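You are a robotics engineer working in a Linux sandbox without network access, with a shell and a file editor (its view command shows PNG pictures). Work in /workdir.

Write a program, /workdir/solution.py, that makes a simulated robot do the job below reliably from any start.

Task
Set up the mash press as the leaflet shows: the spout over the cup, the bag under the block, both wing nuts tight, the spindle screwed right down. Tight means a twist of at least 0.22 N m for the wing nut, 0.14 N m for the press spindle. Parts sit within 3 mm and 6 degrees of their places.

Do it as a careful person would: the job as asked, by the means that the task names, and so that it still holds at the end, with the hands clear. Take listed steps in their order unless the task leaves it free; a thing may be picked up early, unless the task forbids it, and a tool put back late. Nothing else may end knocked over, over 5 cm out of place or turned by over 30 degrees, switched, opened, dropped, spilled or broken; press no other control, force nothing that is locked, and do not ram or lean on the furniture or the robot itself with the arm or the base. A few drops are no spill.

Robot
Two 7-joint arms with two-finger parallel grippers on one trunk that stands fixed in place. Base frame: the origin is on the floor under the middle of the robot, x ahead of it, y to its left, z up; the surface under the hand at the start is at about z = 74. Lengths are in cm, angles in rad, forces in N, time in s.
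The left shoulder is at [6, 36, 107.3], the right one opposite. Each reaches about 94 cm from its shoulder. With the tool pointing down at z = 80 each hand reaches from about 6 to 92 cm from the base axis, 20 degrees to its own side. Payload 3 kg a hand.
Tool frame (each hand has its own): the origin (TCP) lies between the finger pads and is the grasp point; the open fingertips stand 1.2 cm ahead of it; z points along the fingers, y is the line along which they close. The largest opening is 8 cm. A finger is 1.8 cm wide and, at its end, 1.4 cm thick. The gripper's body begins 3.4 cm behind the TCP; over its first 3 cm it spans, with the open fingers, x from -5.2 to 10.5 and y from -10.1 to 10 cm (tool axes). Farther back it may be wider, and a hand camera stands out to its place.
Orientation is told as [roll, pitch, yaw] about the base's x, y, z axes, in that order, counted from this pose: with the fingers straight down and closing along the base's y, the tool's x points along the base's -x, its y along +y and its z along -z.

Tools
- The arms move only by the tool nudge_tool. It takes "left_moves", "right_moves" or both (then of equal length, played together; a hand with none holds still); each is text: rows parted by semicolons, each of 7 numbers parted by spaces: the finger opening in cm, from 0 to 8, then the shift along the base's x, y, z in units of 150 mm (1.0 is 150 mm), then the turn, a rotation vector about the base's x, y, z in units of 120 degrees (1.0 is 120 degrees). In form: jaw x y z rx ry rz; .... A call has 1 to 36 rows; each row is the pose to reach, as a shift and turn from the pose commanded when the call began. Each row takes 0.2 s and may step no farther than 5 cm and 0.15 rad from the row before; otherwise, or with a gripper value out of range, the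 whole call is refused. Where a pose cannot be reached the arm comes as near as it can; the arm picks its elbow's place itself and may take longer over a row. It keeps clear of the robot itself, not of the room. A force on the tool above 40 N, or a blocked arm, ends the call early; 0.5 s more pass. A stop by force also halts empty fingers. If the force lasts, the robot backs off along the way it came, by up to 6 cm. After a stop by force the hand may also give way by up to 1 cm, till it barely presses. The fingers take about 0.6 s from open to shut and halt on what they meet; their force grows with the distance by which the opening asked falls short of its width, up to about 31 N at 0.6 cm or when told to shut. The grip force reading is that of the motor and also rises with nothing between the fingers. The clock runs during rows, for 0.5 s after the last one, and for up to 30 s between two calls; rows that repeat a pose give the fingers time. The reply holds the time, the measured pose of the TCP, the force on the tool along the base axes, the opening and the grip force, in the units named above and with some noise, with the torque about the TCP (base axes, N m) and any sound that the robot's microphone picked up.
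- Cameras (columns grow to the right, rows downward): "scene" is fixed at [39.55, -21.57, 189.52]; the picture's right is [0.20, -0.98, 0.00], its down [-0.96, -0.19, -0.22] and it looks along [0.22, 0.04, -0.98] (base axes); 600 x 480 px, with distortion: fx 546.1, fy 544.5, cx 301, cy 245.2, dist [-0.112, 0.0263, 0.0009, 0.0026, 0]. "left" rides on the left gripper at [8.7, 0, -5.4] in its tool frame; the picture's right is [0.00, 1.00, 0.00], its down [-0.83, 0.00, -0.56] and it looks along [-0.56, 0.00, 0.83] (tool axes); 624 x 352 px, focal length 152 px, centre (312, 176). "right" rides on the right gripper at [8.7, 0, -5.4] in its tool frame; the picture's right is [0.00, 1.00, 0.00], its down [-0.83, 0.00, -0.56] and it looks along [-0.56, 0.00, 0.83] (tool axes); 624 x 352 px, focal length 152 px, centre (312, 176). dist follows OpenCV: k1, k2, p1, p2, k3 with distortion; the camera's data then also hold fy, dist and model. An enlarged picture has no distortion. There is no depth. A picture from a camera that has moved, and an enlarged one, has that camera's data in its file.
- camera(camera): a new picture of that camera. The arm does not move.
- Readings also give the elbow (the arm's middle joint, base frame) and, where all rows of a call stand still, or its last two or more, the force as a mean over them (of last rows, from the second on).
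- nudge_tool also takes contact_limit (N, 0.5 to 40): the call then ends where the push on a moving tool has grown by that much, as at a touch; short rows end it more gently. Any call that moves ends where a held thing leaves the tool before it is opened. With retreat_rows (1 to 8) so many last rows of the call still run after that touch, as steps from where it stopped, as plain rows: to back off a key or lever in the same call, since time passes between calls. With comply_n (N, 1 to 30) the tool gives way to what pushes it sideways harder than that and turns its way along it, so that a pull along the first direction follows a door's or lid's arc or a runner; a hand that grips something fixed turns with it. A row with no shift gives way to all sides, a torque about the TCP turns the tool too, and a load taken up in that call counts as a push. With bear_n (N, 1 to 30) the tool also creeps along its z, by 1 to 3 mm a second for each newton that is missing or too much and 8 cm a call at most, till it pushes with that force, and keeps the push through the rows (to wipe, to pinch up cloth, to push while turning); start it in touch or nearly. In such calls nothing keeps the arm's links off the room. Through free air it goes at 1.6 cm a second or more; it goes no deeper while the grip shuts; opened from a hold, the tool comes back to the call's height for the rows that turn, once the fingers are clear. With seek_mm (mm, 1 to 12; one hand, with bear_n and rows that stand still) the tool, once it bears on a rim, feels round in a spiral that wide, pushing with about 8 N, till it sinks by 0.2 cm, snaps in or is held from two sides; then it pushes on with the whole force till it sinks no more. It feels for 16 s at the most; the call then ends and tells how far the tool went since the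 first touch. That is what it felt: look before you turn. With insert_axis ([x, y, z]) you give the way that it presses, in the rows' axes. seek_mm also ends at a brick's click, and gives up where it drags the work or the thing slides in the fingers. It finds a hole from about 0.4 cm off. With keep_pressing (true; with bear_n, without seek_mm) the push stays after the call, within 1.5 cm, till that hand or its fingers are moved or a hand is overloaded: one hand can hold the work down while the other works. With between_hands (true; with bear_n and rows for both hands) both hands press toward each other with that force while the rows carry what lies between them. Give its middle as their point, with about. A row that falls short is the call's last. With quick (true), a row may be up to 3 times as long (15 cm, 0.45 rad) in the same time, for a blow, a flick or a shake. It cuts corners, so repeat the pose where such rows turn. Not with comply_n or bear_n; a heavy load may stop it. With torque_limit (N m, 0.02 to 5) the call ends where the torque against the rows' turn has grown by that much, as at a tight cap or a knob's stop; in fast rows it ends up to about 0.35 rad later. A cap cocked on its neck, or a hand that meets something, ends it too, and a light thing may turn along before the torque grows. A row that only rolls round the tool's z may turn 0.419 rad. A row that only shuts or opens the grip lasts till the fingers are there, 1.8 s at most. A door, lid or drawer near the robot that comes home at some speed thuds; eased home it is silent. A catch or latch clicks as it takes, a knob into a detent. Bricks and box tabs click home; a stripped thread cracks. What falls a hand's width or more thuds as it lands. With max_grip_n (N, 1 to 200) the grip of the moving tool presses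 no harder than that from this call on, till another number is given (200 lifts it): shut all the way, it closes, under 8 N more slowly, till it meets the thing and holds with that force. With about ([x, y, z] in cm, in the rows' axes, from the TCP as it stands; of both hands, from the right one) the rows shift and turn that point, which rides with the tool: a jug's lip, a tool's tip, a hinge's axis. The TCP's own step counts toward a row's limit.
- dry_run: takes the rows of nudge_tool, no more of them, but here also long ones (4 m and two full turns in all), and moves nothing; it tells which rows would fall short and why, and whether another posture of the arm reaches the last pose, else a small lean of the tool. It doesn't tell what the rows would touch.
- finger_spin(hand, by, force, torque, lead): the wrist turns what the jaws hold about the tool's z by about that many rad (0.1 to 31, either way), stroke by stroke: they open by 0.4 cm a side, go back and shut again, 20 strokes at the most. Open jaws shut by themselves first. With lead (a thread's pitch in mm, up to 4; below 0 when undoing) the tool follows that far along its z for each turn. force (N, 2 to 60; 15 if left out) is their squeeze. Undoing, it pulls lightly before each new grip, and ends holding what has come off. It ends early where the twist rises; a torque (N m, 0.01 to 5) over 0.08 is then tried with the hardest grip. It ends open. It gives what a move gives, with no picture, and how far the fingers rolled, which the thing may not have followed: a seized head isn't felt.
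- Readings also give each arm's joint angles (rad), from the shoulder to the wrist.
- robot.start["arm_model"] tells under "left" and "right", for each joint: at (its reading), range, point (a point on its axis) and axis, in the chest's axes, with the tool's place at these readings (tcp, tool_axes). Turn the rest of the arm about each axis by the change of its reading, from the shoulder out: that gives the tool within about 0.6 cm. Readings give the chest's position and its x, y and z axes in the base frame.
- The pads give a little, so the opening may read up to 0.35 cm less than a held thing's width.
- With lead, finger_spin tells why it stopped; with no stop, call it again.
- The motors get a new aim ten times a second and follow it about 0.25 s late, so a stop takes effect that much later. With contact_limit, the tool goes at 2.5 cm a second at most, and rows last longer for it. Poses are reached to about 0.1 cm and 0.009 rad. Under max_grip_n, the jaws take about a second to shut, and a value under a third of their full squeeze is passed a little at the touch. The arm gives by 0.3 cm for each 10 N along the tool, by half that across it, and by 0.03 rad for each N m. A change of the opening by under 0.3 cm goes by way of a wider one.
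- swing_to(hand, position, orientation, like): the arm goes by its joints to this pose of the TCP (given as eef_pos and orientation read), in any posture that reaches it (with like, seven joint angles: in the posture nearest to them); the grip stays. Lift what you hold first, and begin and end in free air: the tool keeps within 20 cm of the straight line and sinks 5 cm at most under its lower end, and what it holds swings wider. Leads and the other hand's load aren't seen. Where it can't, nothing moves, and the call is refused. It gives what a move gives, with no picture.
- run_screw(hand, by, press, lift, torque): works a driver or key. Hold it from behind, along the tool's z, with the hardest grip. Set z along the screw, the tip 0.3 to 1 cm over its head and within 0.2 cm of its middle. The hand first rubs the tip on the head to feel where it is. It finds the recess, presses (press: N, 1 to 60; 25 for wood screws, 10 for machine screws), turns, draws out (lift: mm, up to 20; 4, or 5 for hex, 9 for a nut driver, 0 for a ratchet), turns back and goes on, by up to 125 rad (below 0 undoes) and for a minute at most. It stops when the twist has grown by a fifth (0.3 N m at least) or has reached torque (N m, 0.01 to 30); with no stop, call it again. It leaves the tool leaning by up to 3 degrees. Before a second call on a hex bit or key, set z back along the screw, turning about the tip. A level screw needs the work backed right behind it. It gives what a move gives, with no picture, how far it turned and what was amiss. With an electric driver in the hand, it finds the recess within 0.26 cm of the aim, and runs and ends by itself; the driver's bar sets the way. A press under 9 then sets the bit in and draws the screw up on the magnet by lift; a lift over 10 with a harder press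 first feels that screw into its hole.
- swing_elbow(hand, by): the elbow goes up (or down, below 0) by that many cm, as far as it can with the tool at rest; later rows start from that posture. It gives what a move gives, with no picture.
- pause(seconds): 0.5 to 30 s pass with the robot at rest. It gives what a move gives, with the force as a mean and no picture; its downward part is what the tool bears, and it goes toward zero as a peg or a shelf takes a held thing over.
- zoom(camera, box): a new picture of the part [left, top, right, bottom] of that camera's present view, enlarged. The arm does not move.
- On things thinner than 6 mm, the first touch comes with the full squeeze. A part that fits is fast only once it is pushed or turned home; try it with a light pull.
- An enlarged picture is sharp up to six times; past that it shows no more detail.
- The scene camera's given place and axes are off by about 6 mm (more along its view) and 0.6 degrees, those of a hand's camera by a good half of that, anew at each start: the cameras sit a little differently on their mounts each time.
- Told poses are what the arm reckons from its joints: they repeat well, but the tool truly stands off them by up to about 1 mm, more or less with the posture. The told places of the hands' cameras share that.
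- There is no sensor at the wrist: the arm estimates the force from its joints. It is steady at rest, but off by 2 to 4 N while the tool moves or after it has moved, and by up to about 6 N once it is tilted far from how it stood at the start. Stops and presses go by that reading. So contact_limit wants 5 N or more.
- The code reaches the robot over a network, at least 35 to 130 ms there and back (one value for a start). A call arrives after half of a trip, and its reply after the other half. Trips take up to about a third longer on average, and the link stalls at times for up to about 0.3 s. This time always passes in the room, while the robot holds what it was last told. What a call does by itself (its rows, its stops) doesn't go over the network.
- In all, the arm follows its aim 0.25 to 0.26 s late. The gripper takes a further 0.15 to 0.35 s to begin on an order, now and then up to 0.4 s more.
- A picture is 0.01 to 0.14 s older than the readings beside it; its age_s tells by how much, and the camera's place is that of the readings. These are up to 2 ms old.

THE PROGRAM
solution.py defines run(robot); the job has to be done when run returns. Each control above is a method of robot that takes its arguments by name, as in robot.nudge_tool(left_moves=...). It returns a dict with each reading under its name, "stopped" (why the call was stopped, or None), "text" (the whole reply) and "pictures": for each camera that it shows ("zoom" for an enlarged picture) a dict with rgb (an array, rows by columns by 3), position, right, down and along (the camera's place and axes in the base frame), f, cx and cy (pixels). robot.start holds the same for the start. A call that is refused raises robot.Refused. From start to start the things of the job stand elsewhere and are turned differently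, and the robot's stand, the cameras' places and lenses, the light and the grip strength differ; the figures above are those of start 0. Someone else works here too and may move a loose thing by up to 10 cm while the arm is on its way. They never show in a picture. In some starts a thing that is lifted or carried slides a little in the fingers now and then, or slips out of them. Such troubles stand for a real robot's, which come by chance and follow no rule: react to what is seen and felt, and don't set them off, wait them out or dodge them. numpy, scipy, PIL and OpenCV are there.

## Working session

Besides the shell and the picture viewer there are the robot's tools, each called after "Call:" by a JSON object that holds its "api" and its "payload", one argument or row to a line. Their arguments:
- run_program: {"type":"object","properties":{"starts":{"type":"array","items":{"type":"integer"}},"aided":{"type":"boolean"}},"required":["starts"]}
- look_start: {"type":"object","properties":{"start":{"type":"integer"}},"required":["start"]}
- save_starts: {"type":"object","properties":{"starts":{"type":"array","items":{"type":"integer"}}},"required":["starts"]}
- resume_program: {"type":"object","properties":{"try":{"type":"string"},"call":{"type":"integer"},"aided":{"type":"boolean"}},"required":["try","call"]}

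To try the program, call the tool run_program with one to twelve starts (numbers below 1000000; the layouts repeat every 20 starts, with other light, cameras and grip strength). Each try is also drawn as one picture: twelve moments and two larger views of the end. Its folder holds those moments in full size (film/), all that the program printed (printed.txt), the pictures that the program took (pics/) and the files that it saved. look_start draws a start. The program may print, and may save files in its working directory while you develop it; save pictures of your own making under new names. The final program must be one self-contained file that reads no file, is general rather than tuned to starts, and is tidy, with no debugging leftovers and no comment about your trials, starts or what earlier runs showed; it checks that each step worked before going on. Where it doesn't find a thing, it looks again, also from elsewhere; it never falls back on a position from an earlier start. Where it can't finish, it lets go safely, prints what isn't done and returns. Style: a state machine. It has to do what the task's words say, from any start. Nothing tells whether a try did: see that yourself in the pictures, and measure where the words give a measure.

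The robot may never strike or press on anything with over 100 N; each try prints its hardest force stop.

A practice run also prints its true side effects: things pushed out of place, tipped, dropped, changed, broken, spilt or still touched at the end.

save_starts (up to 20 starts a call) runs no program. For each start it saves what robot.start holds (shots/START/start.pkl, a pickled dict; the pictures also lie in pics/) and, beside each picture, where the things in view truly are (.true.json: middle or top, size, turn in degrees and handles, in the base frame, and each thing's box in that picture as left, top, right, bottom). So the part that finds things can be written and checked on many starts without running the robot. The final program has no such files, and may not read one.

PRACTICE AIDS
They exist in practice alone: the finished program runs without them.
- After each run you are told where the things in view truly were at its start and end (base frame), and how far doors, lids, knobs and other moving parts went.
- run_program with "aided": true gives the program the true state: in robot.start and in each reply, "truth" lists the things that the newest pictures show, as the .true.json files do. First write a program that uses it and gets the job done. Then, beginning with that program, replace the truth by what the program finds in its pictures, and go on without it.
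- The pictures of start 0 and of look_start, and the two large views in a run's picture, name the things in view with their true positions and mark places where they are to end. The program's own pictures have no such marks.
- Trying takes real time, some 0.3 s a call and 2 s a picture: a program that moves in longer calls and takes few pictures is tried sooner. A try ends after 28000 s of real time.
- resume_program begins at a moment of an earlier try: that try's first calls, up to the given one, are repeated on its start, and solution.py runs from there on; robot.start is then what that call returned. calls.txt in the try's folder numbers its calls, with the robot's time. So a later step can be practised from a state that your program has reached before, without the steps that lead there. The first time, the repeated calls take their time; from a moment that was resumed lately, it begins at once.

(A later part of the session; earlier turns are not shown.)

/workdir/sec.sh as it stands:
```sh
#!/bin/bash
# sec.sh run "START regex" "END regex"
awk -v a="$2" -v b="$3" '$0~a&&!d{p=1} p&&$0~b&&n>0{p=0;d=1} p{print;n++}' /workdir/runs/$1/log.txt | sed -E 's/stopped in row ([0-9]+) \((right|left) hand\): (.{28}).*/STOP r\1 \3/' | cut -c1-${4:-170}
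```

```bash
cd /workdir
cat > brief.sh <<'EOF'
#!/bin/bash
# brief.sh run START END : section without plain moves
./sec.sh "$1" "$2" "$3" 400 | grep -v -E '^   #[0-9]+ .*q5=\S+ *$' | grep -v elbow | sed -E 's/ el=[0-9]+ q5=\S+//; s/  +/ /g' | cut -c1-${4:-200}
EOF
chmod +x brief.sh; ./brief.sh 043_start20 "== SEARCH bag" "MESS bag" 260; echo; ./brief.sh 043_start21 "== SEARCH bag" "MESS bag"; echo; ./brief.sh 043_start23 "== APPROACH barrel" "MESS barrel"
```

```text
== SEARCH bag @61 t=167
 hunt 0.67 [63.61 11.39 76.81] tilt 88.7 | true [63.7, 11.5, 76.7] yaw -69.0 tilt 91 err [-0.09 -0.11 0.11]
 hunt 0.68 [63.61 11.39 76.81] tilt 88.7 | true [63.7, 11.5, 76.7] yaw -69.0 tilt 91 err [-0.09 -0.11 0.11]
 hunt 0.66 [63.64 11.4 76.82] tilt 93.1 | true [63.7, 11.5, 76.7] yaw -69.0 tilt 91 err [-0.06 -0.1 0.12]
 hunt 0.68 [63.61 11.39 76.81] tilt 88.7 | true [63.7, 11.5, 76.7] yaw -69.0 tilt 91 err [-0.09 -0.11 0.11]
 hunt 0.68 [63.61 11.39 76.81] tilt 88.7 | true [63.7, 11.5, 76.7] yaw -69.0 tilt 91 err [-0.09 -0.11 0.11]
 hunt 0.67 [63.61 11.39 76.81] tilt 88.7 | true [63.7, 11.5, 76.7] yaw -69.0 tilt 91 err [-0.09 -0.11 0.11]
 hunt 0.67 [63.61 11.39 76.81] tilt 88.7 | true [63.7, 11.5, 76.7] yaw -69.0 tilt 91 err [-0.09 -0.11 0.11]
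 hunt 0.68 [63.61 11.39 76.82] tilt 88.7 | true [63.7, 11.5, 76.7] yaw -69.0 tilt 91 err [-0.09 -0.11 0.12]
 hunt 0.68 [63.61 11.39 76.82] tilt 88.7 | true [63.7, 11.5, 76.7] yaw -69.0 tilt 91 err [-0.09 -0.11 0.12]
 hunt 0.67 [63.61 11.39 76.82] tilt 88.7 | true [63.7, 11.5, 76.7] yaw -69.0 tilt 91 err [-0.09 -0.11 0.12]
 place [63.61 11.39 76.81] tilt 88.7 | true [63.7, 11.5, 76.7] yaw -69.0 tilt 91 err [-0.09 -0.11 0.11] cpu 13.4
== EXAMINE bag @71 t=189
 hunt 0.63 [63.62 11.45 76.83] tilt 89.6 | true [63.7, 11.5, 76.7] yaw -69.0 tilt 91 err [-0.08 -0.05 0.13]
 hunt 0.63 [63.63 11.45 76.79] tilt 90.6 | true [63.7, 11.5, 76.7] yaw -69.0 tilt 91 err [-0.07 -0.05 0.09]
 hunt 0.62 [63.65 11.45 76.77] tilt 92.2 | true [63.7, 11.5, 76.7] yaw -69.0 tilt 91 err [-0.05 -0.05 0.07]
 hunt 0.62 [63.64 11.44 76.76] tilt 91.8 | true [63.7, 11.5, 76.7] yaw -69.0 tilt 91 err [-0.06 -0.06 0.06]
 hunt 0.63 [63.63 11.45 76.8 ] tilt 90.4 | true [63.7, 11.5, 76.7] yaw -69.0 tilt 91 err [-0.07 -0.05 0.1 ]
 hunt 0.62 [63.66 11.45 76.8 ] tilt 92.1 | true [63.7, 11.5, 76.7] yaw -69.0 tilt 91 err [-0.04 -0.05 0.1 ]
 hunt 0.62 [63.6 11.43 76.78] tilt 92.0 | true [63.7, 11.5, 76.7] yaw -69.0 tilt 91 err [-0.1 -0.07 0.08]
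 hunt 0.63 [63.63 11.45 76.79] tilt 91.0 | true [63.7, 11.5, 76.7] yaw -69.0 tilt 91 err [-0.07 -0.05 0.09]
 hunt 0.62 [63.67 11.46 76.84] tilt 92.0 | true [63.7, 11.5, 76.7] yaw -69.0 tilt 91 err [-0.03 -0.04 0.14]
 hunt 0.62 [63.6 11.42 76.78] tilt 93.4 | true [63.7, 11.5, 76.7] yaw -69.0 tilt 91 err [-0.1 -0.08 0.08]
 place [63.62 11.45 76.83] tilt 89.6 | true [63.7, 11.5, 76.7] yaw -69.0 tilt 91 err [-0.08 -0.05 0.13] cpu 7.1
== PLAN bag @79 t=216
 plan left hold 23 cost 5.2 grasp [64.09 11.71 77.09 -2.82 -0.4 0.33] release [ 43.9 -39.83 77.41 -4.19 -0.87 -0.5 ] seats False tipped 1.56>0.11 cpu 1.2
== APPROACH bag @79 t=216
 belief 0.54 edge 0.72 colour 0.48 spill 0.08 views [82]
 place [63.78 11.34 76.83] tilt 89.6 | true [63.7, 11.5, 76.7] yaw -69.0 tilt 91 err [ 0.08 -0.16 0.13] cpu 0.4
== GRIP bag @82 t=235
 held [63.81 11.38 76.86] tilt 89.5 | true [63.7, 11.3, 76.7] yaw -69.0 tilt 91 err [0.11 0.08 0.16] bias 0.30 change [-0.19 -0.18 -0. -2.25 -0.36 -0.69]
== CARRY bag @86 t=243
 #87 t=254 l n36 p=[44.99, -37.3, 111.92] o=[0.117, 0.944, 2.213] F=[2.1, -0.1, -1.7] Tz=0.01 w=5.71 STOP r28 the force on the tool passed
bag: could not carry it over
== CARRY bag @88 t=256
 #89 t=264 l n22 p=[64.23, 11.57, 79.08] o=[0.292, -0.434, -2.894] F=[1.3, -1.8, -0.8] Tz=-0.13 w=5.68 stops so far: 1, the hardest at 40 N
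== SET_DOWN bag @89 t=264
 #90 t=266 l n9 p=[64.29, 11.55, 77.37] o=[0.29, -0.434, -2.894] F=[0.6, -0.8, -0.3] Tz=0.07 w=5.68 STOP r9 the force on the tool change
 #91 t=267 l n1 p=[64.29, 11.55, 77.37] o=[0.29, -0.434, -2.894] F=[0.3, -0.7, 0.6] Tz=0.1 w=7.59 stops so far: 1, the hardest at 40 N
 #92 t=269 l n6 p=[64.9, 12.28, 80.56] o=[0.29, -0.434, -2.894] F=[1.0, -2.1, 1.5] Tz=-0.17 w=7.59 stops so far: 1, the hardest at 40 N
bag: set down to be gripped anew
== SEARCH bag @92 t=269
 #93 t=275 l n29 p=[34.0, 49.94, 112.01] o=[0.0, 0.0, -0.003] F=[0.5, 0.5, -0.1] Tz=0.06 w=7.59 stops so far: 1, the hardest at 40 N
 #95 t=282 r n22 p=[56.5, 18.07, 101.0] o=[0.0, -0.002, -0.888] F=[-0.1, 1.4, -0.3] Tz=-0.07 w=5.77 stops so far: 1, the hardest at 40 N
 #97 t=286 r n16 p=[55.95, 4.98, 101.01] o=[-0.004, -0.004, 0.682] F=[-1.0, 1.5, 0.4] Tz=0.03 w=5.77 stops so far: 1, the hardest at 40 N
 #100 t=291 r n16 p=[68.99, 2.89, 100.97] o=[0.004, -0.003, 2.257] F=[-0.3, 0.7, -0.7] Tz=0.13 w=5.77 stops so far: 1, the hardest at 40 N
 #102 t=295 r n16 p=[63.23, 10.88, 101.02] o=[0.0, 0.0, -2.458] F=[1.4, 0.2, 0.4] Tz=-0.05 w=5.77 stops so far: 1, the hardest at 40 N
 hunt 0.65 [63.64 11.04 76.75] tilt 92.7 | true [63.7, 11.2, 76.7] yaw -69.0 tilt 91 err [-0.06 -0.16 0.05]
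 hunt 0.66 [63.64 11.05 76.83] tilt 88.8 | true [63.7, 11.2, 76.7] yaw -69.0 tilt 91 err [-0.06 -0.15 0.13]
 hunt 0.66 [63.64 11.05 76.84] tilt 88.9 | true [63.7, 11.2, 76.7] yaw -69.0 tilt 91 err [-0.06 -0.15 0.14]
 hunt 0.66 [63.64 11.05 76.84] tilt 88.8 | true [63.7, 11.2, 76.7] yaw -69.0 tilt 91 err [-0.06 -0.15 0.14]
 hunt 0.66 [63.64 11.05 76.84] tilt 89.0 | true [63.7, 11.2, 76.7] yaw -69.0 tilt 91 err [-0.06 -0.15 0.14]
 hunt 0.66 [63.64 11.05 76.84] tilt 88.8 | true [63.7, 11.2, 76.7] yaw -69.0 tilt 91 err [-0.06 -0.15 0.14]
 hunt 0.66 [63.64 11.05 76.83] tilt 88.9 | true [63.7, 11.2, 76.7] yaw -69.0 tilt 91 err [-0.06 -0.15 0.13]
 hunt 0.66 [63.64 11.05 76.84] tilt 88.8 | true [63.7, 11.2, 76.7] yaw -69.0 tilt 91 err [-0.06 -0.15 0.14]
 hunt 0.67 [63.64 11.05 76.83] tilt 88.8 | true [63.7, 11.2, 76.7] yaw -69.0 tilt 91 err [-0.06 -0.15 0.13]
 hunt 0.66 [63.64 11.05 76.83] tilt 88.8 | true [63.7, 11.2, 76.7] yaw -69.0 tilt 91 err [-0.06 -0.15 0.13]
 place [63.64 11.05 76.83] tilt 88.8 | true [63.7, 11.2, 76.7] yaw -69.0 tilt 91 err [-0.06 -0.15 0.13] cpu 12.4
== EXAMINE bag @103 t=295
 #105 t=310 r n4 p=[63.32, 10.79, 98.03] o=[0.0, 0.0, -2.458] F=[-0.2, 0.5, 0.3] Tz=0.01 w=5.77 stops so far: 1, the hardest at 40 N
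 #107 t=314 r n16 p=[69.08, 2.74, 98.0] o=[-0.004, -0.002, 2.26] F=[-0.6, 1.6, -0.7] Tz=0.0 w=5.77 stops so far: 1, the hardest at 40 N
 #109 t=318 r n16 p=[55.86, 4.71, 98.01] o=[0.002, 0.003, 0.686] F=[-0.2, 1.5, -0.8] Tz=0.11 w=5.77 stops so far: 1, the hardest at 40 N
 #111 t=322 r n16 p=[56.54, 18.02, 97.98] o=[0.004, 0.0, -0.883] F=[-0.2, 2.1, -0.3] Tz=0.03 w=5.77 stops so far: 1, the hardest at 40 N
 hunt 0.63 [63.7 11.11 76.82] tilt 89.5 | true [63.7, 11.2, 76.7] yaw -69.0 tilt 91 err [-0. -0.09 0.12]
 hunt 0.62 [63.72 11.11 76.79] tilt 91.4 | true [63.7, 11.2, 76.7] yaw -69.0 tilt 91 err [ 0.02 -0.09 0.09]
 hunt 0.63 [63.7 11.1 76.79] tilt 90.1 | true [63.7, 11.2, 76.7] yaw -69.0 tilt 91 err [-0. -0.1 0.09]
 hunt 0.62 [63.7 11.08 76.8 ] tilt 89.9 | true [63.7, 11.2, 76.7] yaw -69.0 tilt 91 err [-0. -0.12 0.1 ]
 hunt 0.61 [63.71 11.1 76.73] tilt 91.6 | true [63.7, 11.2, 76.7] yaw -69.0 tilt 91 err [ 0.01 -0.1 0.03]
 hunt 0.61 [63.68 11.1 76.75] tilt 91.6 | true [63.7, 11.2, 76.7] yaw -69.0 tilt 91 err [-0.02 -0.1 0.05]
 hunt 0.62 [63.68 11.09 76.83] tilt 89.6 | true [63.7, 11.2, 76.7] yaw -69.0 tilt 91 err [-0.02 -0.11 0.13]
 hunt 0.61 [63.69 11.11 76.77] tilt 91.0 | true [63.7, 11.2, 76.7] yaw -69.0 tilt 91 err [-0.01 -0.09 0.07]
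 hunt 0.63 [63.69 11.1 76.84] tilt 89.5 | true [63.7, 11.2, 76.7] yaw -69.0 tilt 91 err [-0.01 -0.1 0.14]
 hunt 0.61 [63.68 11.1 76.75] tilt 91.8 | true [63.7, 11.2, 76.7] yaw -69.0 tilt 91 err [-0.02 -0.1 0.05]
 place [63.7 11.1 76.79] tilt 90.1 | true [63.7, 11.2, 76.7] yaw -69.0 tilt 91 err [-0. -0.1 0.09] cpu 7.6
== PLAN bag @112 t=322
 plan right hold 0 cost 4.3 grasp [65.37 11.76 76.79 3.52 -0. 0. ] release [ 47.75 -47.55 78.87 -1.05 1.13 0.65] seats False tipped 1.57>0.27 cpu 1.3
== APPROACH bag @112 t=322
 #113 t=339 r n36 p=[65.4, 11.76, 82.9] o=[0.0, 0.0, -2.765] F=[-0.2, 1.3, 0.2] Tz=-0.01 w=7.56 stops so far: 1, the hardest at 40 N
 #114 t=340 r n1 p=[65.36, 11.74, 82.84] o=[0.0, -0.001, -2.766] F=[-0.1, 0.2, 0.0] Tz=-0.01 w=7.56 stops so far: 1, the hardest at 40 N
 belief 0.56 edge 0.53 colour 0.70 spill 0.07 views [115]
 place [63.47 11.06 76.79] tilt 90.1 | true [63.7, 11.2, 76.7] yaw -69.0 tilt 91 err [-0.23 -0.14 0.09] cpu 0.3
== GRIP bag @115 t=340
 #116 t=342 r n3 p=[65.18, 11.69, 79.25] o=[0.0, -0.001, -2.766] F=[-0.4, 0.5, 0.4] Tz=0.06 w=7.56 stops so far: 1, the hardest at 40 N
 #117 t=345 r n10 p=[65.19, 11.72, 76.79] o=[0.0, -0.001, -2.766] F=[0.1, 0.2, 0.5] Tz=0.07 w=7.56 stops so far: 1, the hardest at 40 N
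 #118 t=348 r n1 p=[65.16, 11.74, 76.81] o=[0.0, 0.0, -2.766] F=[0.8, 0.4, 0.6] Tz=0.08 w=5.63 stops so far: 1, the hardest at 40 N
 held [63.49 11.08 76.81] tilt 90.1 | true [63.6, 11.2, 76.7] yaw -68.0 tilt 91 err [-0.11 -0.12 0.11] bias 0.30 change [ 0.07 -0.12 0.16 -2.6 0.24 -0. ]
== CARRY bag @119 t=348
 #120 t=357 r n36 p=[47.87, -23.52, 82.93] o=[0.932, 0.393, 0.25] F=[0.7, 1.3, -2.0] Tz=0.11 w=5.63 stops so far: 1, the hardest at 40 N
 #121 t=361 r n19 p=[47.69, -47.56, 80.88] o=[0.005, 1.304, -1.039] F=[1.8, 0.8, -2.2] Tz=0.25 w=5.63 stops so far: 1, the hardest at 40 N
== SET_DOWN bag @121 t=361
 #122 t=364 r n9 p=[47.75, -47.55, 78.69] o=[0.005, 1.304, -1.039] F=[0.6, 0.2, -0.7] Tz=0.15 w=5.63 stops so far: 1, the hardest at 40 N
 #123 t=365 r n1 p=[47.77, -47.57, 78.7] o=[-0.024, 1.299, -1.066] F=[1.4, -0.2, 0.6] Tz=0.14 w=7.64 stops so far: 1, the hardest at 40 N
 #124 t=366 r n5 p=[48.72, -49.22, 80.74] o=[-0.024, 1.299, -1.068] F=[1.6, -0.3, -1.0] Tz=0.02 w=7.64 stops so far: 1, the hardest at 40 N
bag: set down to be gripped anew
== SEARCH bag @124 t=366
 #125 t=371 r n20 p=[50.72, -38.35, 101.06] o=[0.0, 0.003, -1.852] F=[-1.0, 1.2, 0.0] Tz=-0.1 w=7.64 stops so far: 1, the hardest at 40 N
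 #127 t=375 r n16 p=[38.4, -45.32, 100.99] o=[0.002, -0.007, -0.278] F=[-0.8, 0.8, -1.3] Tz=0.01 w=7.64 stops so far: 1, the hardest at 40 N
 #129 t=379 r n16 p=[45.29, -57.63, 100.99] o=[0.002, -0.001, 1.291] F=[-1.4, 2.1, 0.6] Tz=-0.03 w=7.64 stops so far: 1, the hardest at 40 N
 #132 t=384 r n16 p=[57.58, -50.74, 100.98] o=[0.002, 0.003, 2.861] F=[-0.6, 1.5, 0.0] Tz=0.06 w=7.64 stops so far: 1, the hardest at 40 N
 search 0.64 [ 48.09 -48.36 76.6 ] tilt 0.0 | true [48.2, -48.3, 76.6] yaw 5.0 tilt 0 err [-0.11 -0.06 0. ]
 hunt 0.64 [ 48.12 -48.34 76.92] tilt 1.0 | true [48.2, -48.3, 76.6] yaw 5.0 tilt 0 err [-0.08 -0.04 0.32]
 hunt 0.64 [ 48.12 -48.34 76.89] tilt 1.4 | true [48.2, -48.3, 76.6] yaw 5.0 tilt 0 err [-0.08 -0.04 0.29]
 hunt 0.64 [ 48.12 -48.35 76.87] tilt 1.0 | true [48.2, -48.3, 76.6] yaw 5.0 tilt 0 err [-0.08 -0.05 0.27]
 hunt 0.64 [ 48.12 -48.34 76.89] tilt 1.3 | true [48.2, -48.3, 76.6] yaw 5.0 tilt 0 err [-0.08 -0.04 0.29]
 hunt 0.64 [ 48.11 -48.34 76.91] tilt 1.4 | true [48.2, -48.3, 76.6] yaw 5.0 tilt 0 err [-0.09 -0.04 0.31]
 hunt 0.64 [ 48.12 -48.34 76.87] tilt 1.8 | true [48.2, -48.3, 76.6] yaw 5.0 tilt 0 err [-0.08 -0.04 0.27]
 hunt 0.64 [ 48.12 -48.33 76.77] tilt 3.2 | true [48.2, -48.3, 76.6] yaw 5.0 tilt 0 err [-0.08 -0.03 0.17]
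 hunt 0.64 [ 48.12 -48.34 76.87] tilt 1.8 | true [48.2, -48.3, 76.6] yaw 5.0 tilt 0 err [-0.08 -0.04 0.27]
 hunt 0.64 [ 48.12 -48.34 76.88] tilt 1.6 | true [48.2, -48.3, 76.6] yaw 5.0 tilt 0 err [-0.08 -0.04 0.28]
 hunt 0.64 [ 48.12 -48.34 76.83] tilt 2.5 | true [48.2, -48.3, 76.6] yaw 5.0 tilt 0 err [-0.08 -0.04 0.23]
 place [ 48.09 -48.36 76.6 ] tilt 0.0 | true [48.2, -48.3, 76.6] yaw 5.0 tilt 0 err [-0.11 -0.06 0. ] cpu 15.8

== SEARCH bag @134 t=331
 hunt 0.62 [43.82 0.1 76.82] tilt 91.1 | true [43.8, 0.2, 76.8] yaw -19.0 tilt 93 err [ 0.02 -0.1 0.02]
 hunt 0.63 [43.81 0.1 76.83] tilt 91.0 | true [43.8, 0.2, 76.8] yaw -19.0 tilt 93 err [ 0.01 -0.1 0.03]
 hunt 0.60 [43.81 0.08 76.72] tilt 95.6 | true [43.8, 0.2, 76.8] yaw -19.0 tilt 93 err [ 0.01 -0.12 -0.08]
 hunt 0.60 [43.79 0.05 76.71] tilt 97.3 | true [43.8, 0.2, 76.8] yaw -19.0 tilt 93 err [-0.01 -0.15 -0.09]
 hunt 0.60 [43.81 0.08 76.72] tilt 95.8 | true [43.8, 0.2, 76.8] yaw -19.0 tilt 93 err [ 0.01 -0.12 -0.08]
 hunt 0.60 [43.79 0.07 76.72] tilt 97.4 | true [43.8, 0.2, 76.8] yaw -19.0 tilt 93 err [-0.01 -0.13 -0.08]
 hunt 0.61 [43.83 0.11 76.76] tilt 93.4 | true [43.8, 0.2, 76.8] yaw -19.0 tilt 93 err [ 0.03 -0.09 -0.04]
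 hunt 0.61 [43.82 0.09 76.74] tilt 94.3 | true [43.8, 0.2, 76.8] yaw -19.0 tilt 93 err [ 0.02 -0.11 -0.06]
 hunt 0.60 [43.78 0.05 76.7 ] tilt 97.3 | true [43.8, 0.2, 76.8] yaw -19.0 tilt 93 err [-0.02 -0.15 -0.1 ]
 hunt 0.60 [43.81 0.1 76.72] tilt 96.6 | true [43.8, 0.2, 76.8] yaw -19.0 tilt 93 err [ 0.01 -0.1 -0.08]
 place [43.81 0.1 76.83] tilt 91.0 | true [43.8, 0.2, 76.8] yaw -19.0 tilt 93 err [ 0.01 -0.1 0.03] cpu 10.7
== EXAMINE bag @143 t=350
 hunt 0.65 [43.8 0.09 76.8 ] tilt 94.2 | true [43.8, 0.2, 76.8] yaw -19.0 tilt 93 err [ 0. -0.11 -0. ]
 hunt 0.65 [43.8 0.06 76.83] tilt 94.1 | true [43.8, 0.2, 76.8] yaw -19.0 tilt 93 err [-0. -0.14 0.03]
 hunt 0.64 [43.84 0.14 76.82] tilt 93.8 | true [43.8, 0.2, 76.8] yaw -19.0 tilt 93 err [ 0.04 -0.06 0.02]
 hunt 0.65 [43.81 0.08 76.82] tilt 93.6 | true [43.8, 0.2, 76.8] yaw -19.0 tilt 93 err [ 0.01 -0.12 0.02]
 hunt 0.65 [43.79 0.08 76.81] tilt 96.0 | true [43.8, 0.2, 76.8] yaw -19.0 tilt 93 err [-0.01 -0.12 0.01]
 hunt 0.64 [43.8 0.09 76.81] tilt 96.2 | true [43.8, 0.2, 76.8] yaw -19.0 tilt 93 err [-0. -0.11 0.01]
 hunt 0.64 [43.83 0.11 76.8 ] tilt 93.7 | true [43.8, 0.2, 76.8] yaw -19.0 tilt 93 err [ 0.03 -0.09 0. ]
 hunt 0.65 [43.8 0.07 76.82] tilt 96.0 | true [43.8, 0.2, 76.8] yaw -19.0 tilt 93 err [-0. -0.13 0.02]
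 hunt 0.64 [43.79 0.07 76.81] tilt 95.8 | true [43.8, 0.2, 76.8] yaw -19.0 tilt 93 err [-0.01 -0.13 0.01]
 hunt 0.65 [43.79 0.05 76.82] tilt 94.7 | true [43.8, 0.2, 76.8] yaw -19.0 tilt 93 err [-0.01 -0.15 0.02]
 place [43.8 0.09 76.8 ] tilt 94.2 | true [43.8, 0.2, 76.8] yaw -19.0 tilt 93 err [ 0. -0.11 -0. ] cpu 18.2
== PLAN bag @151 t=373
 plan right hold 12 cost 2.3 grasp [44.08 0.65 76.95 1.11 -0.81 0.4 ] release [44.09 0. 77.56 3.14 0. 0.6 ] seats False tipped 1.64>0.14 cpu 1.5
== APPROACH bag @151 t=373
bag: it is not where it was
 place [43.8 0.09 76.8 ] tilt 94.2 | true [43.8, 0.2, 76.8] yaw -19.0 tilt 93 err [ 0. -0.11 -0. ] cpu 0.2
== SEARCH bag @153 t=398
 hunt 0.61 [43.8 0.1 76.76] tilt 95.9 | true [43.8, 0.2, 76.8] yaw -19.0 tilt 93 err [ 0. -0.1 -0.04]
 hunt 0.62 [43.81 0.1 76.77] tilt 95.4 | true [43.8, 0.2, 76.8] yaw -19.0 tilt 93 err [ 0.01 -0.1 -0.03]
 hunt 0.61 [43.81 0.1 76.76] tilt 95.8 | true [43.8, 0.2, 76.8] yaw -19.0 tilt 93 err [ 0.01 -0.1 -0.04]
 hunt 0.62 [43.83 0.1 76.8 ] tilt 93.5 | true [43.8, 0.2, 76.8] yaw -19.0 tilt 93 err [ 0.03 -0.1 0. ]
 hunt 0.63 [43.83 0.1 76.81] tilt 93.2 | true [43.8, 0.2, 76.8] yaw -19.0 tilt 93 err [ 0.03 -0.1 0.01]
 hunt 0.60 [43.79 0.04 76.78] tilt 96.7 | true [43.8, 0.2, 76.8] yaw -19.0 tilt 93 err [-0.01 -0.16 -0.02]
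 hunt 0.63 [43.83 0.1 76.8 ] tilt 93.7 | true [43.8, 0.2, 76.8] yaw -19.0 tilt 93 err [ 0.03 -0.1 -0. ]
 hunt 0.62 [43.81 0.1 76.77] tilt 94.9 | true [43.8, 0.2, 76.8] yaw -19.0 tilt 93 err [ 0.01 -0.1 -0.03]
 hunt 0.61 [43.79 0.03 76.77] tilt 96.7 | true [43.8, 0.2, 76.8] yaw -19.0 tilt 93 err [-0.01 -0.17 -0.03]
 hunt 0.61 [43.8 0.09 76.77] tilt 96.6 | true [43.8, 0.2, 76.8] yaw -19.0 tilt 93 err [-0. -0.11 -0.03]
 place [43.83 0.1 76.8 ] tilt 93.7 | true [43.8, 0.2, 76.8] yaw -19.0 tilt 93 err [ 0.03 -0.1 -0. ] cpu 14.2
== EXAMINE bag @161 t=416
 hunt 0.65 [43.81 0.09 76.82] tilt 93.7 | true [43.8, 0.2, 76.8] yaw -19.0 tilt 93 err [ 0.01 -0.11 0.02]
 hunt 0.64 [43.81 0.1 76.81] tilt 94.0 | true [43.8, 0.2, 76.8] yaw -19.0 tilt 93 err [ 0.01 -0.1 0.01]
 hunt 0.64 [43.84 0.14 76.8 ] tilt 93.4 | true [43.8, 0.2, 76.8] yaw -19.0 tilt 93 err [ 0.04 -0.06 0. ]
 hunt 0.64 [43.83 0.12 76.8 ] tilt 93.7 | true [43.8, 0.2, 76.8] yaw -19.0 tilt 93 err [ 0.03 -0.08 0. ]
 hunt 0.63 [43.85 0.14 76.81] tilt 92.8 | true [43.8, 0.2, 76.8] yaw -19.0 tilt 93 err [ 0.05 -0.06 0.01]
 hunt 0.64 [43.82 0.1 76.83] tilt 93.6 | true [43.8, 0.2, 76.8] yaw -19.0 tilt 93 err [ 0.02 -0.1 0.03]
 hunt 0.64 [43.82 0.1 76.84] tilt 93.3 | true [43.8, 0.2, 76.8] yaw -19.0 tilt 93 err [ 0.02 -0.1 0.04]
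 hunt 0.64 [43.83 0.12 76.83] tilt 92.7 | true [43.8, 0.2, 76.8] yaw -19.0 tilt 93 err [ 0.03 -0.08 0.03]
 hunt 0.64 [43.83 0.12 76.83] tilt 92.7 | true [43.8, 0.2, 76.8] yaw -19.0 tilt 93 err [ 0.03 -0.08 0.03]
 hunt 0.64 [43.82 0.1 76.81] tilt 94.7 | true [43.8, 0.2, 76.8] yaw -19.0 tilt 93 err [ 0.02 -0.1 0.01]
 place [43.81 0.09 76.82] tilt 93.7 | true [43.8, 0.2, 76.8] yaw -19.0 tilt 93 err [ 0.01 -0.11 0.02] cpu 18.8
== PLAN bag @170 t=444
 plan right hold 12 cost 2.3 grasp [44.1 0.66 76.98 1.11 -0.8 0.4 ] release [44.1 0. 77.54 3.14 0. 0.6 ] seats False tipped 1.64>0.14 cpu 1.5
== APPROACH bag @170 t=444
bag: it is not where it was
 place [43.81 0.09 76.82] tilt 93.7 | true [43.8, 0.2, 76.8] yaw -19.0 tilt 93 err [ 0.01 -0.11 0.02] cpu 0.2
== SEARCH bag @173 t=471
 hunt 0.62 [43.85 0.11 76.75] tilt 93.9 | true [43.8, 0.2, 76.8] yaw -19.0 tilt 93 err [ 0.05 -0.09 -0.05]
 hunt 0.61 [43.85 0.12 76.75] tilt 93.9 | true [43.8, 0.2, 76.8] yaw -19.0 tilt 93 err [ 0.05 -0.08 -0.05]
 hunt 0.62 [43.85 0.13 76.75] tilt 93.6 | true [43.8, 0.2, 76.8] yaw -19.0 tilt 93 err [ 0.05 -0.07 -0.05]
 hunt 0.61 [43.85 0.11 76.76] tilt 93.7 | true [43.8, 0.2, 76.8] yaw -19.0 tilt 93 err [ 0.05 -0.09 -0.04]
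 hunt 0.62 [43.86 0.11 76.76] tilt 93.0 | true [43.8, 0.2, 76.8] yaw -19.0 tilt 93 err [ 0.06 -0.09 -0.04]
 hunt 0.61 [43.84 0.11 76.75] tilt 94.7 | true [43.8, 0.2, 76.8] yaw -19.0 tilt 93 err [ 0.04 -0.09 -0.05]
 hunt 0.62 [43.85 0.12 76.76] tilt 93.1 | true [43.8, 0.2, 76.8] yaw -19.0 tilt 93 err [ 0.05 -0.08 -0.04]
 hunt 0.62 [43.86 0.12 76.76] tilt 93.0 | true [43.8, 0.2, 76.8] yaw -19.0 tilt 93 err [ 0.06 -0.08 -0.04]
 hunt 0.61 [43.84 0.12 76.73] tilt 94.7 | true [43.8, 0.2, 76.8] yaw -19.0 tilt 93 err [ 0.04 -0.08 -0.07]
 hunt 0.62 [43.86 0.12 76.78] tilt 92.1 | true [43.8, 0.2, 76.8] yaw -19.0 tilt 93 err [ 0.06 -0.08 -0.02]
 place [43.86 0.12 76.78] tilt 92.1 | true [43.8, 0.2, 76.8] yaw -19.0 tilt 93 err [ 0.06 -0.08 -0.02] cpu 14.2
== EXAMINE bag @182 t=490
 hunt 0.65 [43.85 0.15 76.83] tilt 92.3 | true [43.8, 0.2, 76.8] yaw -19.0 tilt 93 err [ 0.05 -0.05 0.03]
 hunt 0.66 [43.84 0.15 76.85] tilt 91.7 | true [43.8, 0.2, 76.8] yaw -19.0 tilt 93 err [ 0.04 -0.05 0.05]
 hunt 0.66 [43.83 0.12 76.83] tilt 92.6 | true [43.8, 0.2, 76.8] yaw -19.0 tilt 93 err [ 0.03 -0.08 0.03]
 hunt 0.65 [43.84 0.13 76.81] tilt 93.8 | true [43.8, 0.2, 76.8] yaw -19.0 tilt 93 err [ 0.04 -0.07 0.01]
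 hunt 0.66 [43.82 0.1 76.82] tilt 95.0 | true [43.8, 0.2, 76.8] yaw -19.0 tilt 93 err [ 0.02 -0.1 0.02]
 hunt 0.65 [43.8 0.08 76.81] tilt 96.2 | true [43.8, 0.2, 76.8] yaw -19.0 tilt 93 err [-0. -0.12 0.01]
 hunt 0.65 [43.85 0.15 76.84] tilt 91.7 | true [43.8, 0.2, 76.8] yaw -19.0 tilt 93 err [ 0.05 -0.05 0.04]
 hunt 0.65 [43.8 0.08 76.86] tilt 93.4 | true [43.8, 0.2, 76.8] yaw -19.0 tilt 93 err [ 0. -0.12 0.06]
 hunt 0.66 [43.8 0.07 76.86] tilt 93.5 | true [43.8, 0.2, 76.8] yaw -19.0 tilt 93 err [ 0. -0.13 0.06]
 hunt 0.65 [43.81 0.11 76.82] tilt 95.9 | true [43.8, 0.2, 76.8] yaw -19.0 tilt 93 err [ 0.01 -0.09 0.02]
 place [43.83 0.12 76.83] tilt 92.6 | true [43.8, 0.2, 76.8] yaw -19.0 tilt 93 err [ 0.03 -0.08 0.03] cpu 11.1
== PLAN bag @190 t=517
 plan right hold 12 cost 2.3 grasp [44.12 0.69 77. 1.1 -0.8 0.41] release [44.11 0. 77.5 3.14 0. 0.6 ] seats False tipped 1.62>0.12 cpu 1.5
== APPROACH bag @190 t=517
 belief 0.61 edge 0.49 colour 0.86 spill 0.06 views [192]
 place [43.86 0.16 76.83] tilt 92.6 | true [43.8, 0.2, 76.8] yaw -19.0 tilt 93 err [ 0.06 -0.04 0.03] cpu 0.3
== GRIP bag @192 t=535
 held [43.88 0.18 76.83] tilt 92.6 | true [43.8, 0.2, 76.8] yaw -19.0 tilt 93 err [ 0.08 -0.02 0.03] bias 0.18 change [ 0.03 -0.17 0.03 -0.03 0.03 0.09]
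== CARRY bag @196 t=543
== SET_DOWN bag @197 t=549
bag: set down to be gripped anew
== SEARCH bag @200 t=555
 search 0.70 [44.28 -0.04 76.6 ] tilt 0.0 | true [44.2, 0.0, 76.6] yaw 25.0 tilt 0 err [ 0.08 -0.04 0. ]
 place [44.28 -0.04 76.6 ] tilt 0.0 | true [44.2, 0.0, 76.6] yaw 25.0 tilt 0 err [ 0.08 -0.04 0. ] cpu 2.0

== APPROACH barrel @208 t=519
 #209 t=534 r n21 p=[80.02, -0.74, 96.39] o=[-0.017, 0.547, 3.114] F=[0.1, -1.3, 2.1] Tz=0.1 w=7.98 right hand out of reach, approached as far as the arm can: row 16 (row 16: joint 1 at its end (1 is 
barrel: could not get over it
 place [81.98 4.35 77.3 ] tilt 0.0 | true [82.0, 4.4, 77.3] yaw 77.0 tilt 0 err [-0.02 -0.05 0. ] cpu 0.2
== SEARCH barrel @209 t=534
 #211 t=537 r n12 p=[77.16, -1.25, 98.06] o=[0.049, 0.361, -2.988] F=[-1.0, -0.6, 0.6] Tz=0.08 w=7.98 right hand out of reach, approached as far as the arm can: row 5 (row 5: joint 1 at its end (1 is 
 #216 t=545 r n16 p=[73.17, -5.38, 101.07] o=[0.002, 0.0, 1.304] F=[0.6, -0.6, 0.8] Tz=0.06 w=7.98 right hand out of reach, approached as far as the arm can: row 8 (row 8: joint 1 at its end (1 is at 
 #218 t=547 r n22 p=[73.07, -5.15, 101.06] o=[0.002, 0.0, 1.222] F=[0.5, -0.5, 0.0] Tz=0.19 w=7.98 right hand out of reach, approached as far as the arm can: row 2 (row 2: joint 1 at its end (1 is at 
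 place [81.98 4.35 77.3 ] tilt 0.0 | true [82.0, 4.4, 77.3] yaw 77.0 tilt 0 err [-0.02 -0.05 0. ] cpu 0.2
== SURVEY barrel @218 t=547
 search 0.75 [81.98 4.3 77.3 ] tilt 0.0 | true [82.0, 4.4, 77.3] yaw 77.0 tilt 0 err [-0.02 -0.1 0. ]
 search 0.42 [ 63.59 -55.43 77.3 ] tilt 0.0 | true [82.0, 4.4, 77.3] yaw 77.0 tilt 0 err [-18.41 -59.83 0. ]
 found [('press', [72.1, -14.1, -0.0]), ('leaflet', [89.5, -11.9, 1.2]), ('leaflet', [90.3, -76.1, 0.1]), ('new stone', [64.6, -57.6, 0.0]), ('old stone', [79.1, -57.6, 0.4]), ('holder', [78.1, -43.6,
 press [ 72.11 -14.08 74. 0. 0. -0. ] mount [-0.05 0.13 0.39 -0.23 0.06 0.19] cpu 15.1
== EXAMINE barrel @242 t=592
 #244 t=610 r n10 p=[64.94, 0.63, 100.03] o=[0.0, 0.0, -1.061] F=[0.8, -1.0, -0.9] Tz=0.05 w=7.98 right hand out of reach, approached as far as the arm can: row 7 (row 7: joint 1, 7 at its end (1 is a
 #246 t=614 r n15 p=[68.99, -0.66, 98.76] o=[0.004, 0.002, -0.084] F=[-0.3, -0.4, 0.1] Tz=-0.11 w=7.98 right hand out of reach, approached as far as the arm can: row 9 (row 9: joint 1 at its end (1 is
 #251 t=623 r n16 p=[72.52, -3.91, 98.11] o=[-0.005, 0.002, -3.133] F=[0.7, -0.7, 0.0] Tz=0.04 w=7.98 right hand out of reach, approached as far as the arm can: row 11 (row 11: joint 1 at its end (1 i
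barrel: cannot make it out
 place [81.98 4.3 77.3 ] tilt 0.0 | true [82.0, 4.4, 77.3] yaw 77.0 tilt 0 err [-0.02 -0.1 0. ] cpu 0.2
== SURVEY barrel @251 t=623
 search 0.77 [81.97 4.29 77.3 ] tilt 0.0 | true [82.0, 4.4, 77.3] yaw 77.0 tilt 0 err [-0.03 -0.11 0. ]
 search 0.45 [ 64.94 -55.33 77.3 ] tilt 0.0 | true [82.0, 4.4, 77.3] yaw 77.0 tilt 0 err [-17.06 -59.73 0. ]
 found [('press', [72.1, -14.1, -0.0]), ('leaflet', [89.5, -11.9, 1.2]), ('leaflet', [90.3, -76.1, 0.1]), ('new stone', [64.6, -57.6, 0.0]), ('old stone', [79.1, -57.6, 0.4]), ('holder', [78.1, -43.6,
 press [ 72.11 -14.08 74. 0. 0. -0. ] mount [-0.05 0.13 0.39 -0.23 0.06 0.19] cpu 17.8
== EXAMINE barrel @275 t=670
 search 0.74 [82.04 4.34 77.3 ] tilt 0.0 | true [82.0, 4.4, 77.3] yaw 77.0 tilt 0 err [ 0.04 -0.06 0. ]
 place [82.04 4.34 77.3 ] tilt 0.0 | true [82.0, 4.4, 77.3] yaw 77.0 tilt 0 err [ 0.04 -0.06 0. ] cpu 1.0
```

```bash
cd /workdir && ls && wc -l src/*.py && cat dev.json && cat build.sh && cat src/00_head.py src/10_geometry.py
```

```text
__pycache__
brief.sh
build.sh
calib_test.py
dev.json
dev.py
devlib.py
ed.py
expl.py
finals.py
finals2.py
geo.py
hooks.py
last.sh
lay.py
lib_now.py
m1.py
m2.py
m3.py
m4.py
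m5.py
meas.py
mont.py
pics
runs
sec.sh
shots
showlog.py
solution.py
src
src_v1
src_v2
start0
summ.py
t1.py
t_app.py
t_arm.py
t_cal.py
t_close.py
t_col.py
t_col2.py
t_det.py
t_dim.py
t_fall.py
t_g.py
t_held.py
t_hunt.py
t_leaf.py
t_low.py
t_low2.py
t_map.py
t_mem.py
t_mill.py
t_moved.py
t_opt.py
t_pan.py
t_path.py
t_plan.py
t_show.py
t_sp.py
t_tone.py
t_top.py
t_v.py
t_v2.py
t_why.py
t_world.py
tmp
   22 src/00_head.py
  101 src/10_geometry.py
  173 src/20_shapes.py
  210 src/25_things.py
  413 src/30_view.py
  160 src/40_arm.py
  104 src/50_scene.py
  257 src/60_plan.py
  337 src/70_job.py
 1777 total
{"20":{"mess":[6,3,0,7]},"21":{"mess":[7,5,4,3]},"22":{"mess":[2,6,3,5]},"23":{"mess":[0,4,7,2]},"24":{"mess":[3,6,5,0]},"25":{"mess":[6,7,4,2]}}
#!/bin/bash
cd /workdir; cat src/*.py > solution.py; [ "$1" = dev ] && cat hooks.py >> solution.py; python -c "import solution" && wc -l solution.py
"""Sets up the mash press: cup, pan, barrel, bag, block, beam, two wing nuts, spindle.

The hand cameras find the parts by colour and outline. The right hand builds the press; a part
that it cannot take directly is first set down nearer by either hand. Lengths are in cm, angles
in rad, forces in N, torques in N m. Poses are 4 x 4 matrices in the base frame.
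"""
from dataclasses import dataclass, field, replace
from enum import Enum
from functools import lru_cache
from itertools import product

import cv2
import numpy as np
from scipy import ndimage
from scipy.spatial import ConvexHull, cKDTree
from scipy.spatial.transform import Rotation

TABLE = 74.0
PI = np.pi
UP = np.array([0.0, 0.0, 1.0])


# ------------------------------------------------------------------------------------ geometry

def pose(x=0.0, y=0.0, z=0.0, turn=(0.0, 0.0, 0.0)):
    """A pose from a place and a rotation vector."""
    matrix = np.eye(4)
    matrix[:3, :3] = cv2.Rodrigues(np.array(turn, float))[0]
    matrix[:3, 3] = x, y, z
    return matrix


def yawed(yaw, x=0.0, y=0.0, z=0.0):
    return pose(x, y, z, (0.0, 0.0, yaw))


def inverse(matrix):
    return np.linalg.inv(matrix)


def carry(matrix, points):
    return np.asarray(points) @ matrix[:3, :3].T + matrix[:3, 3]


def carry_each(matrices, points):
    return points @ matrices[:, :3, :3].transpose(0, 2, 1) + matrices[:, None, :3, 3]


def turned_about(point, turn):
    return pose(*point, turn) @ pose(*-np.asarray(point))


def unit(vectors):
    return vectors / (np.linalg.norm(vectors, axis=-1, keepdims=True) + 1e-9)


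def cross(a, b):
    return np.array([a[1] * b[2] - a[2] * b[1], a[2] * b[0] - a[0] * b[2], a[0] * b[1] - a[1] * b[0]])


def wrap(angle, period=2 * PI):
    return (angle + period / 2) % period - period / 2


def yaw_of(matrix):
    return np.arctan2(matrix[1, 0], matrix[0, 0])


def tilt_of(matrix):
    return np.arccos(np.clip(matrix[..., 2, 2], -1, 1))


FINGERS_DOWN = np.diag([-1.0, 1.0, -1.0, 1.0])


def stance_at(x, y, z, yaw=0.0, pitch=0.0):
    """A stance is a tool pose as (x, y, z, yaw, lean about x, lean about y).

    Its yaw is not wrapped, as the wrist is not. A pitch leans it about the line of closing.
    """
    return np.array([x, y, z, yaw, -pitch * np.sin(yaw), pitch * np.cos(yaw)])


def tool_pose(stance):
    return pose(*stance[:3], (*stance[4:], 0.0)) @ yawed(stance[3]) @ FINGERS_DOWN


def stance_of(tool, near_yaw):
    """The stance of a tool pose, with the yaw that lies nearest to near_yaw."""
    turned = tool @ FINGERS_DOWN
    yaw = np.arctan2(turned[1, 0] - turned[0, 1], turned[0, 0] + turned[1, 1])
    lean = unit(np.array([-turned[1, 2], turned[0, 2]])) * tilt_of(turned)
    return np.array([*tool[:3, 3], near_yaw + wrap(yaw - near_yaw), *lean])


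def lean_of(stance):
    return np.hypot(*stance[4:])


def between(stances, step, turn):
    """Stances along straight lines through the given ones, at most step and turn apart."""
    rows = []
    for start, goal in zip(stances, stances[1:]):
        change = goal - start
        count = max(np.linalg.norm(change[:3]) / step, (abs(change[3]) + lean_of(change)) / turn, 1)
        rows += [start + change * share for share in spaced(0, 1, 1 / count)[1:]]
    return rows


def shifted(stance, x=0.0, y=0.0, z=0.0, yaw=0.0):
    return stance + (x, y, z, yaw, 0.0, 0.0)


def spaced(low, high, step):
    return np.linspace(low, high, max(2, int(np.ceil(abs(high - low) / step - 1e-6)) + 1))


def centred(low, high, step):
    """Middles of equal pieces of a stretch, none longer than step."""
    ends = spaced(low, high, step)
    return (ends[1:] + ends[:-1]) / 2
```

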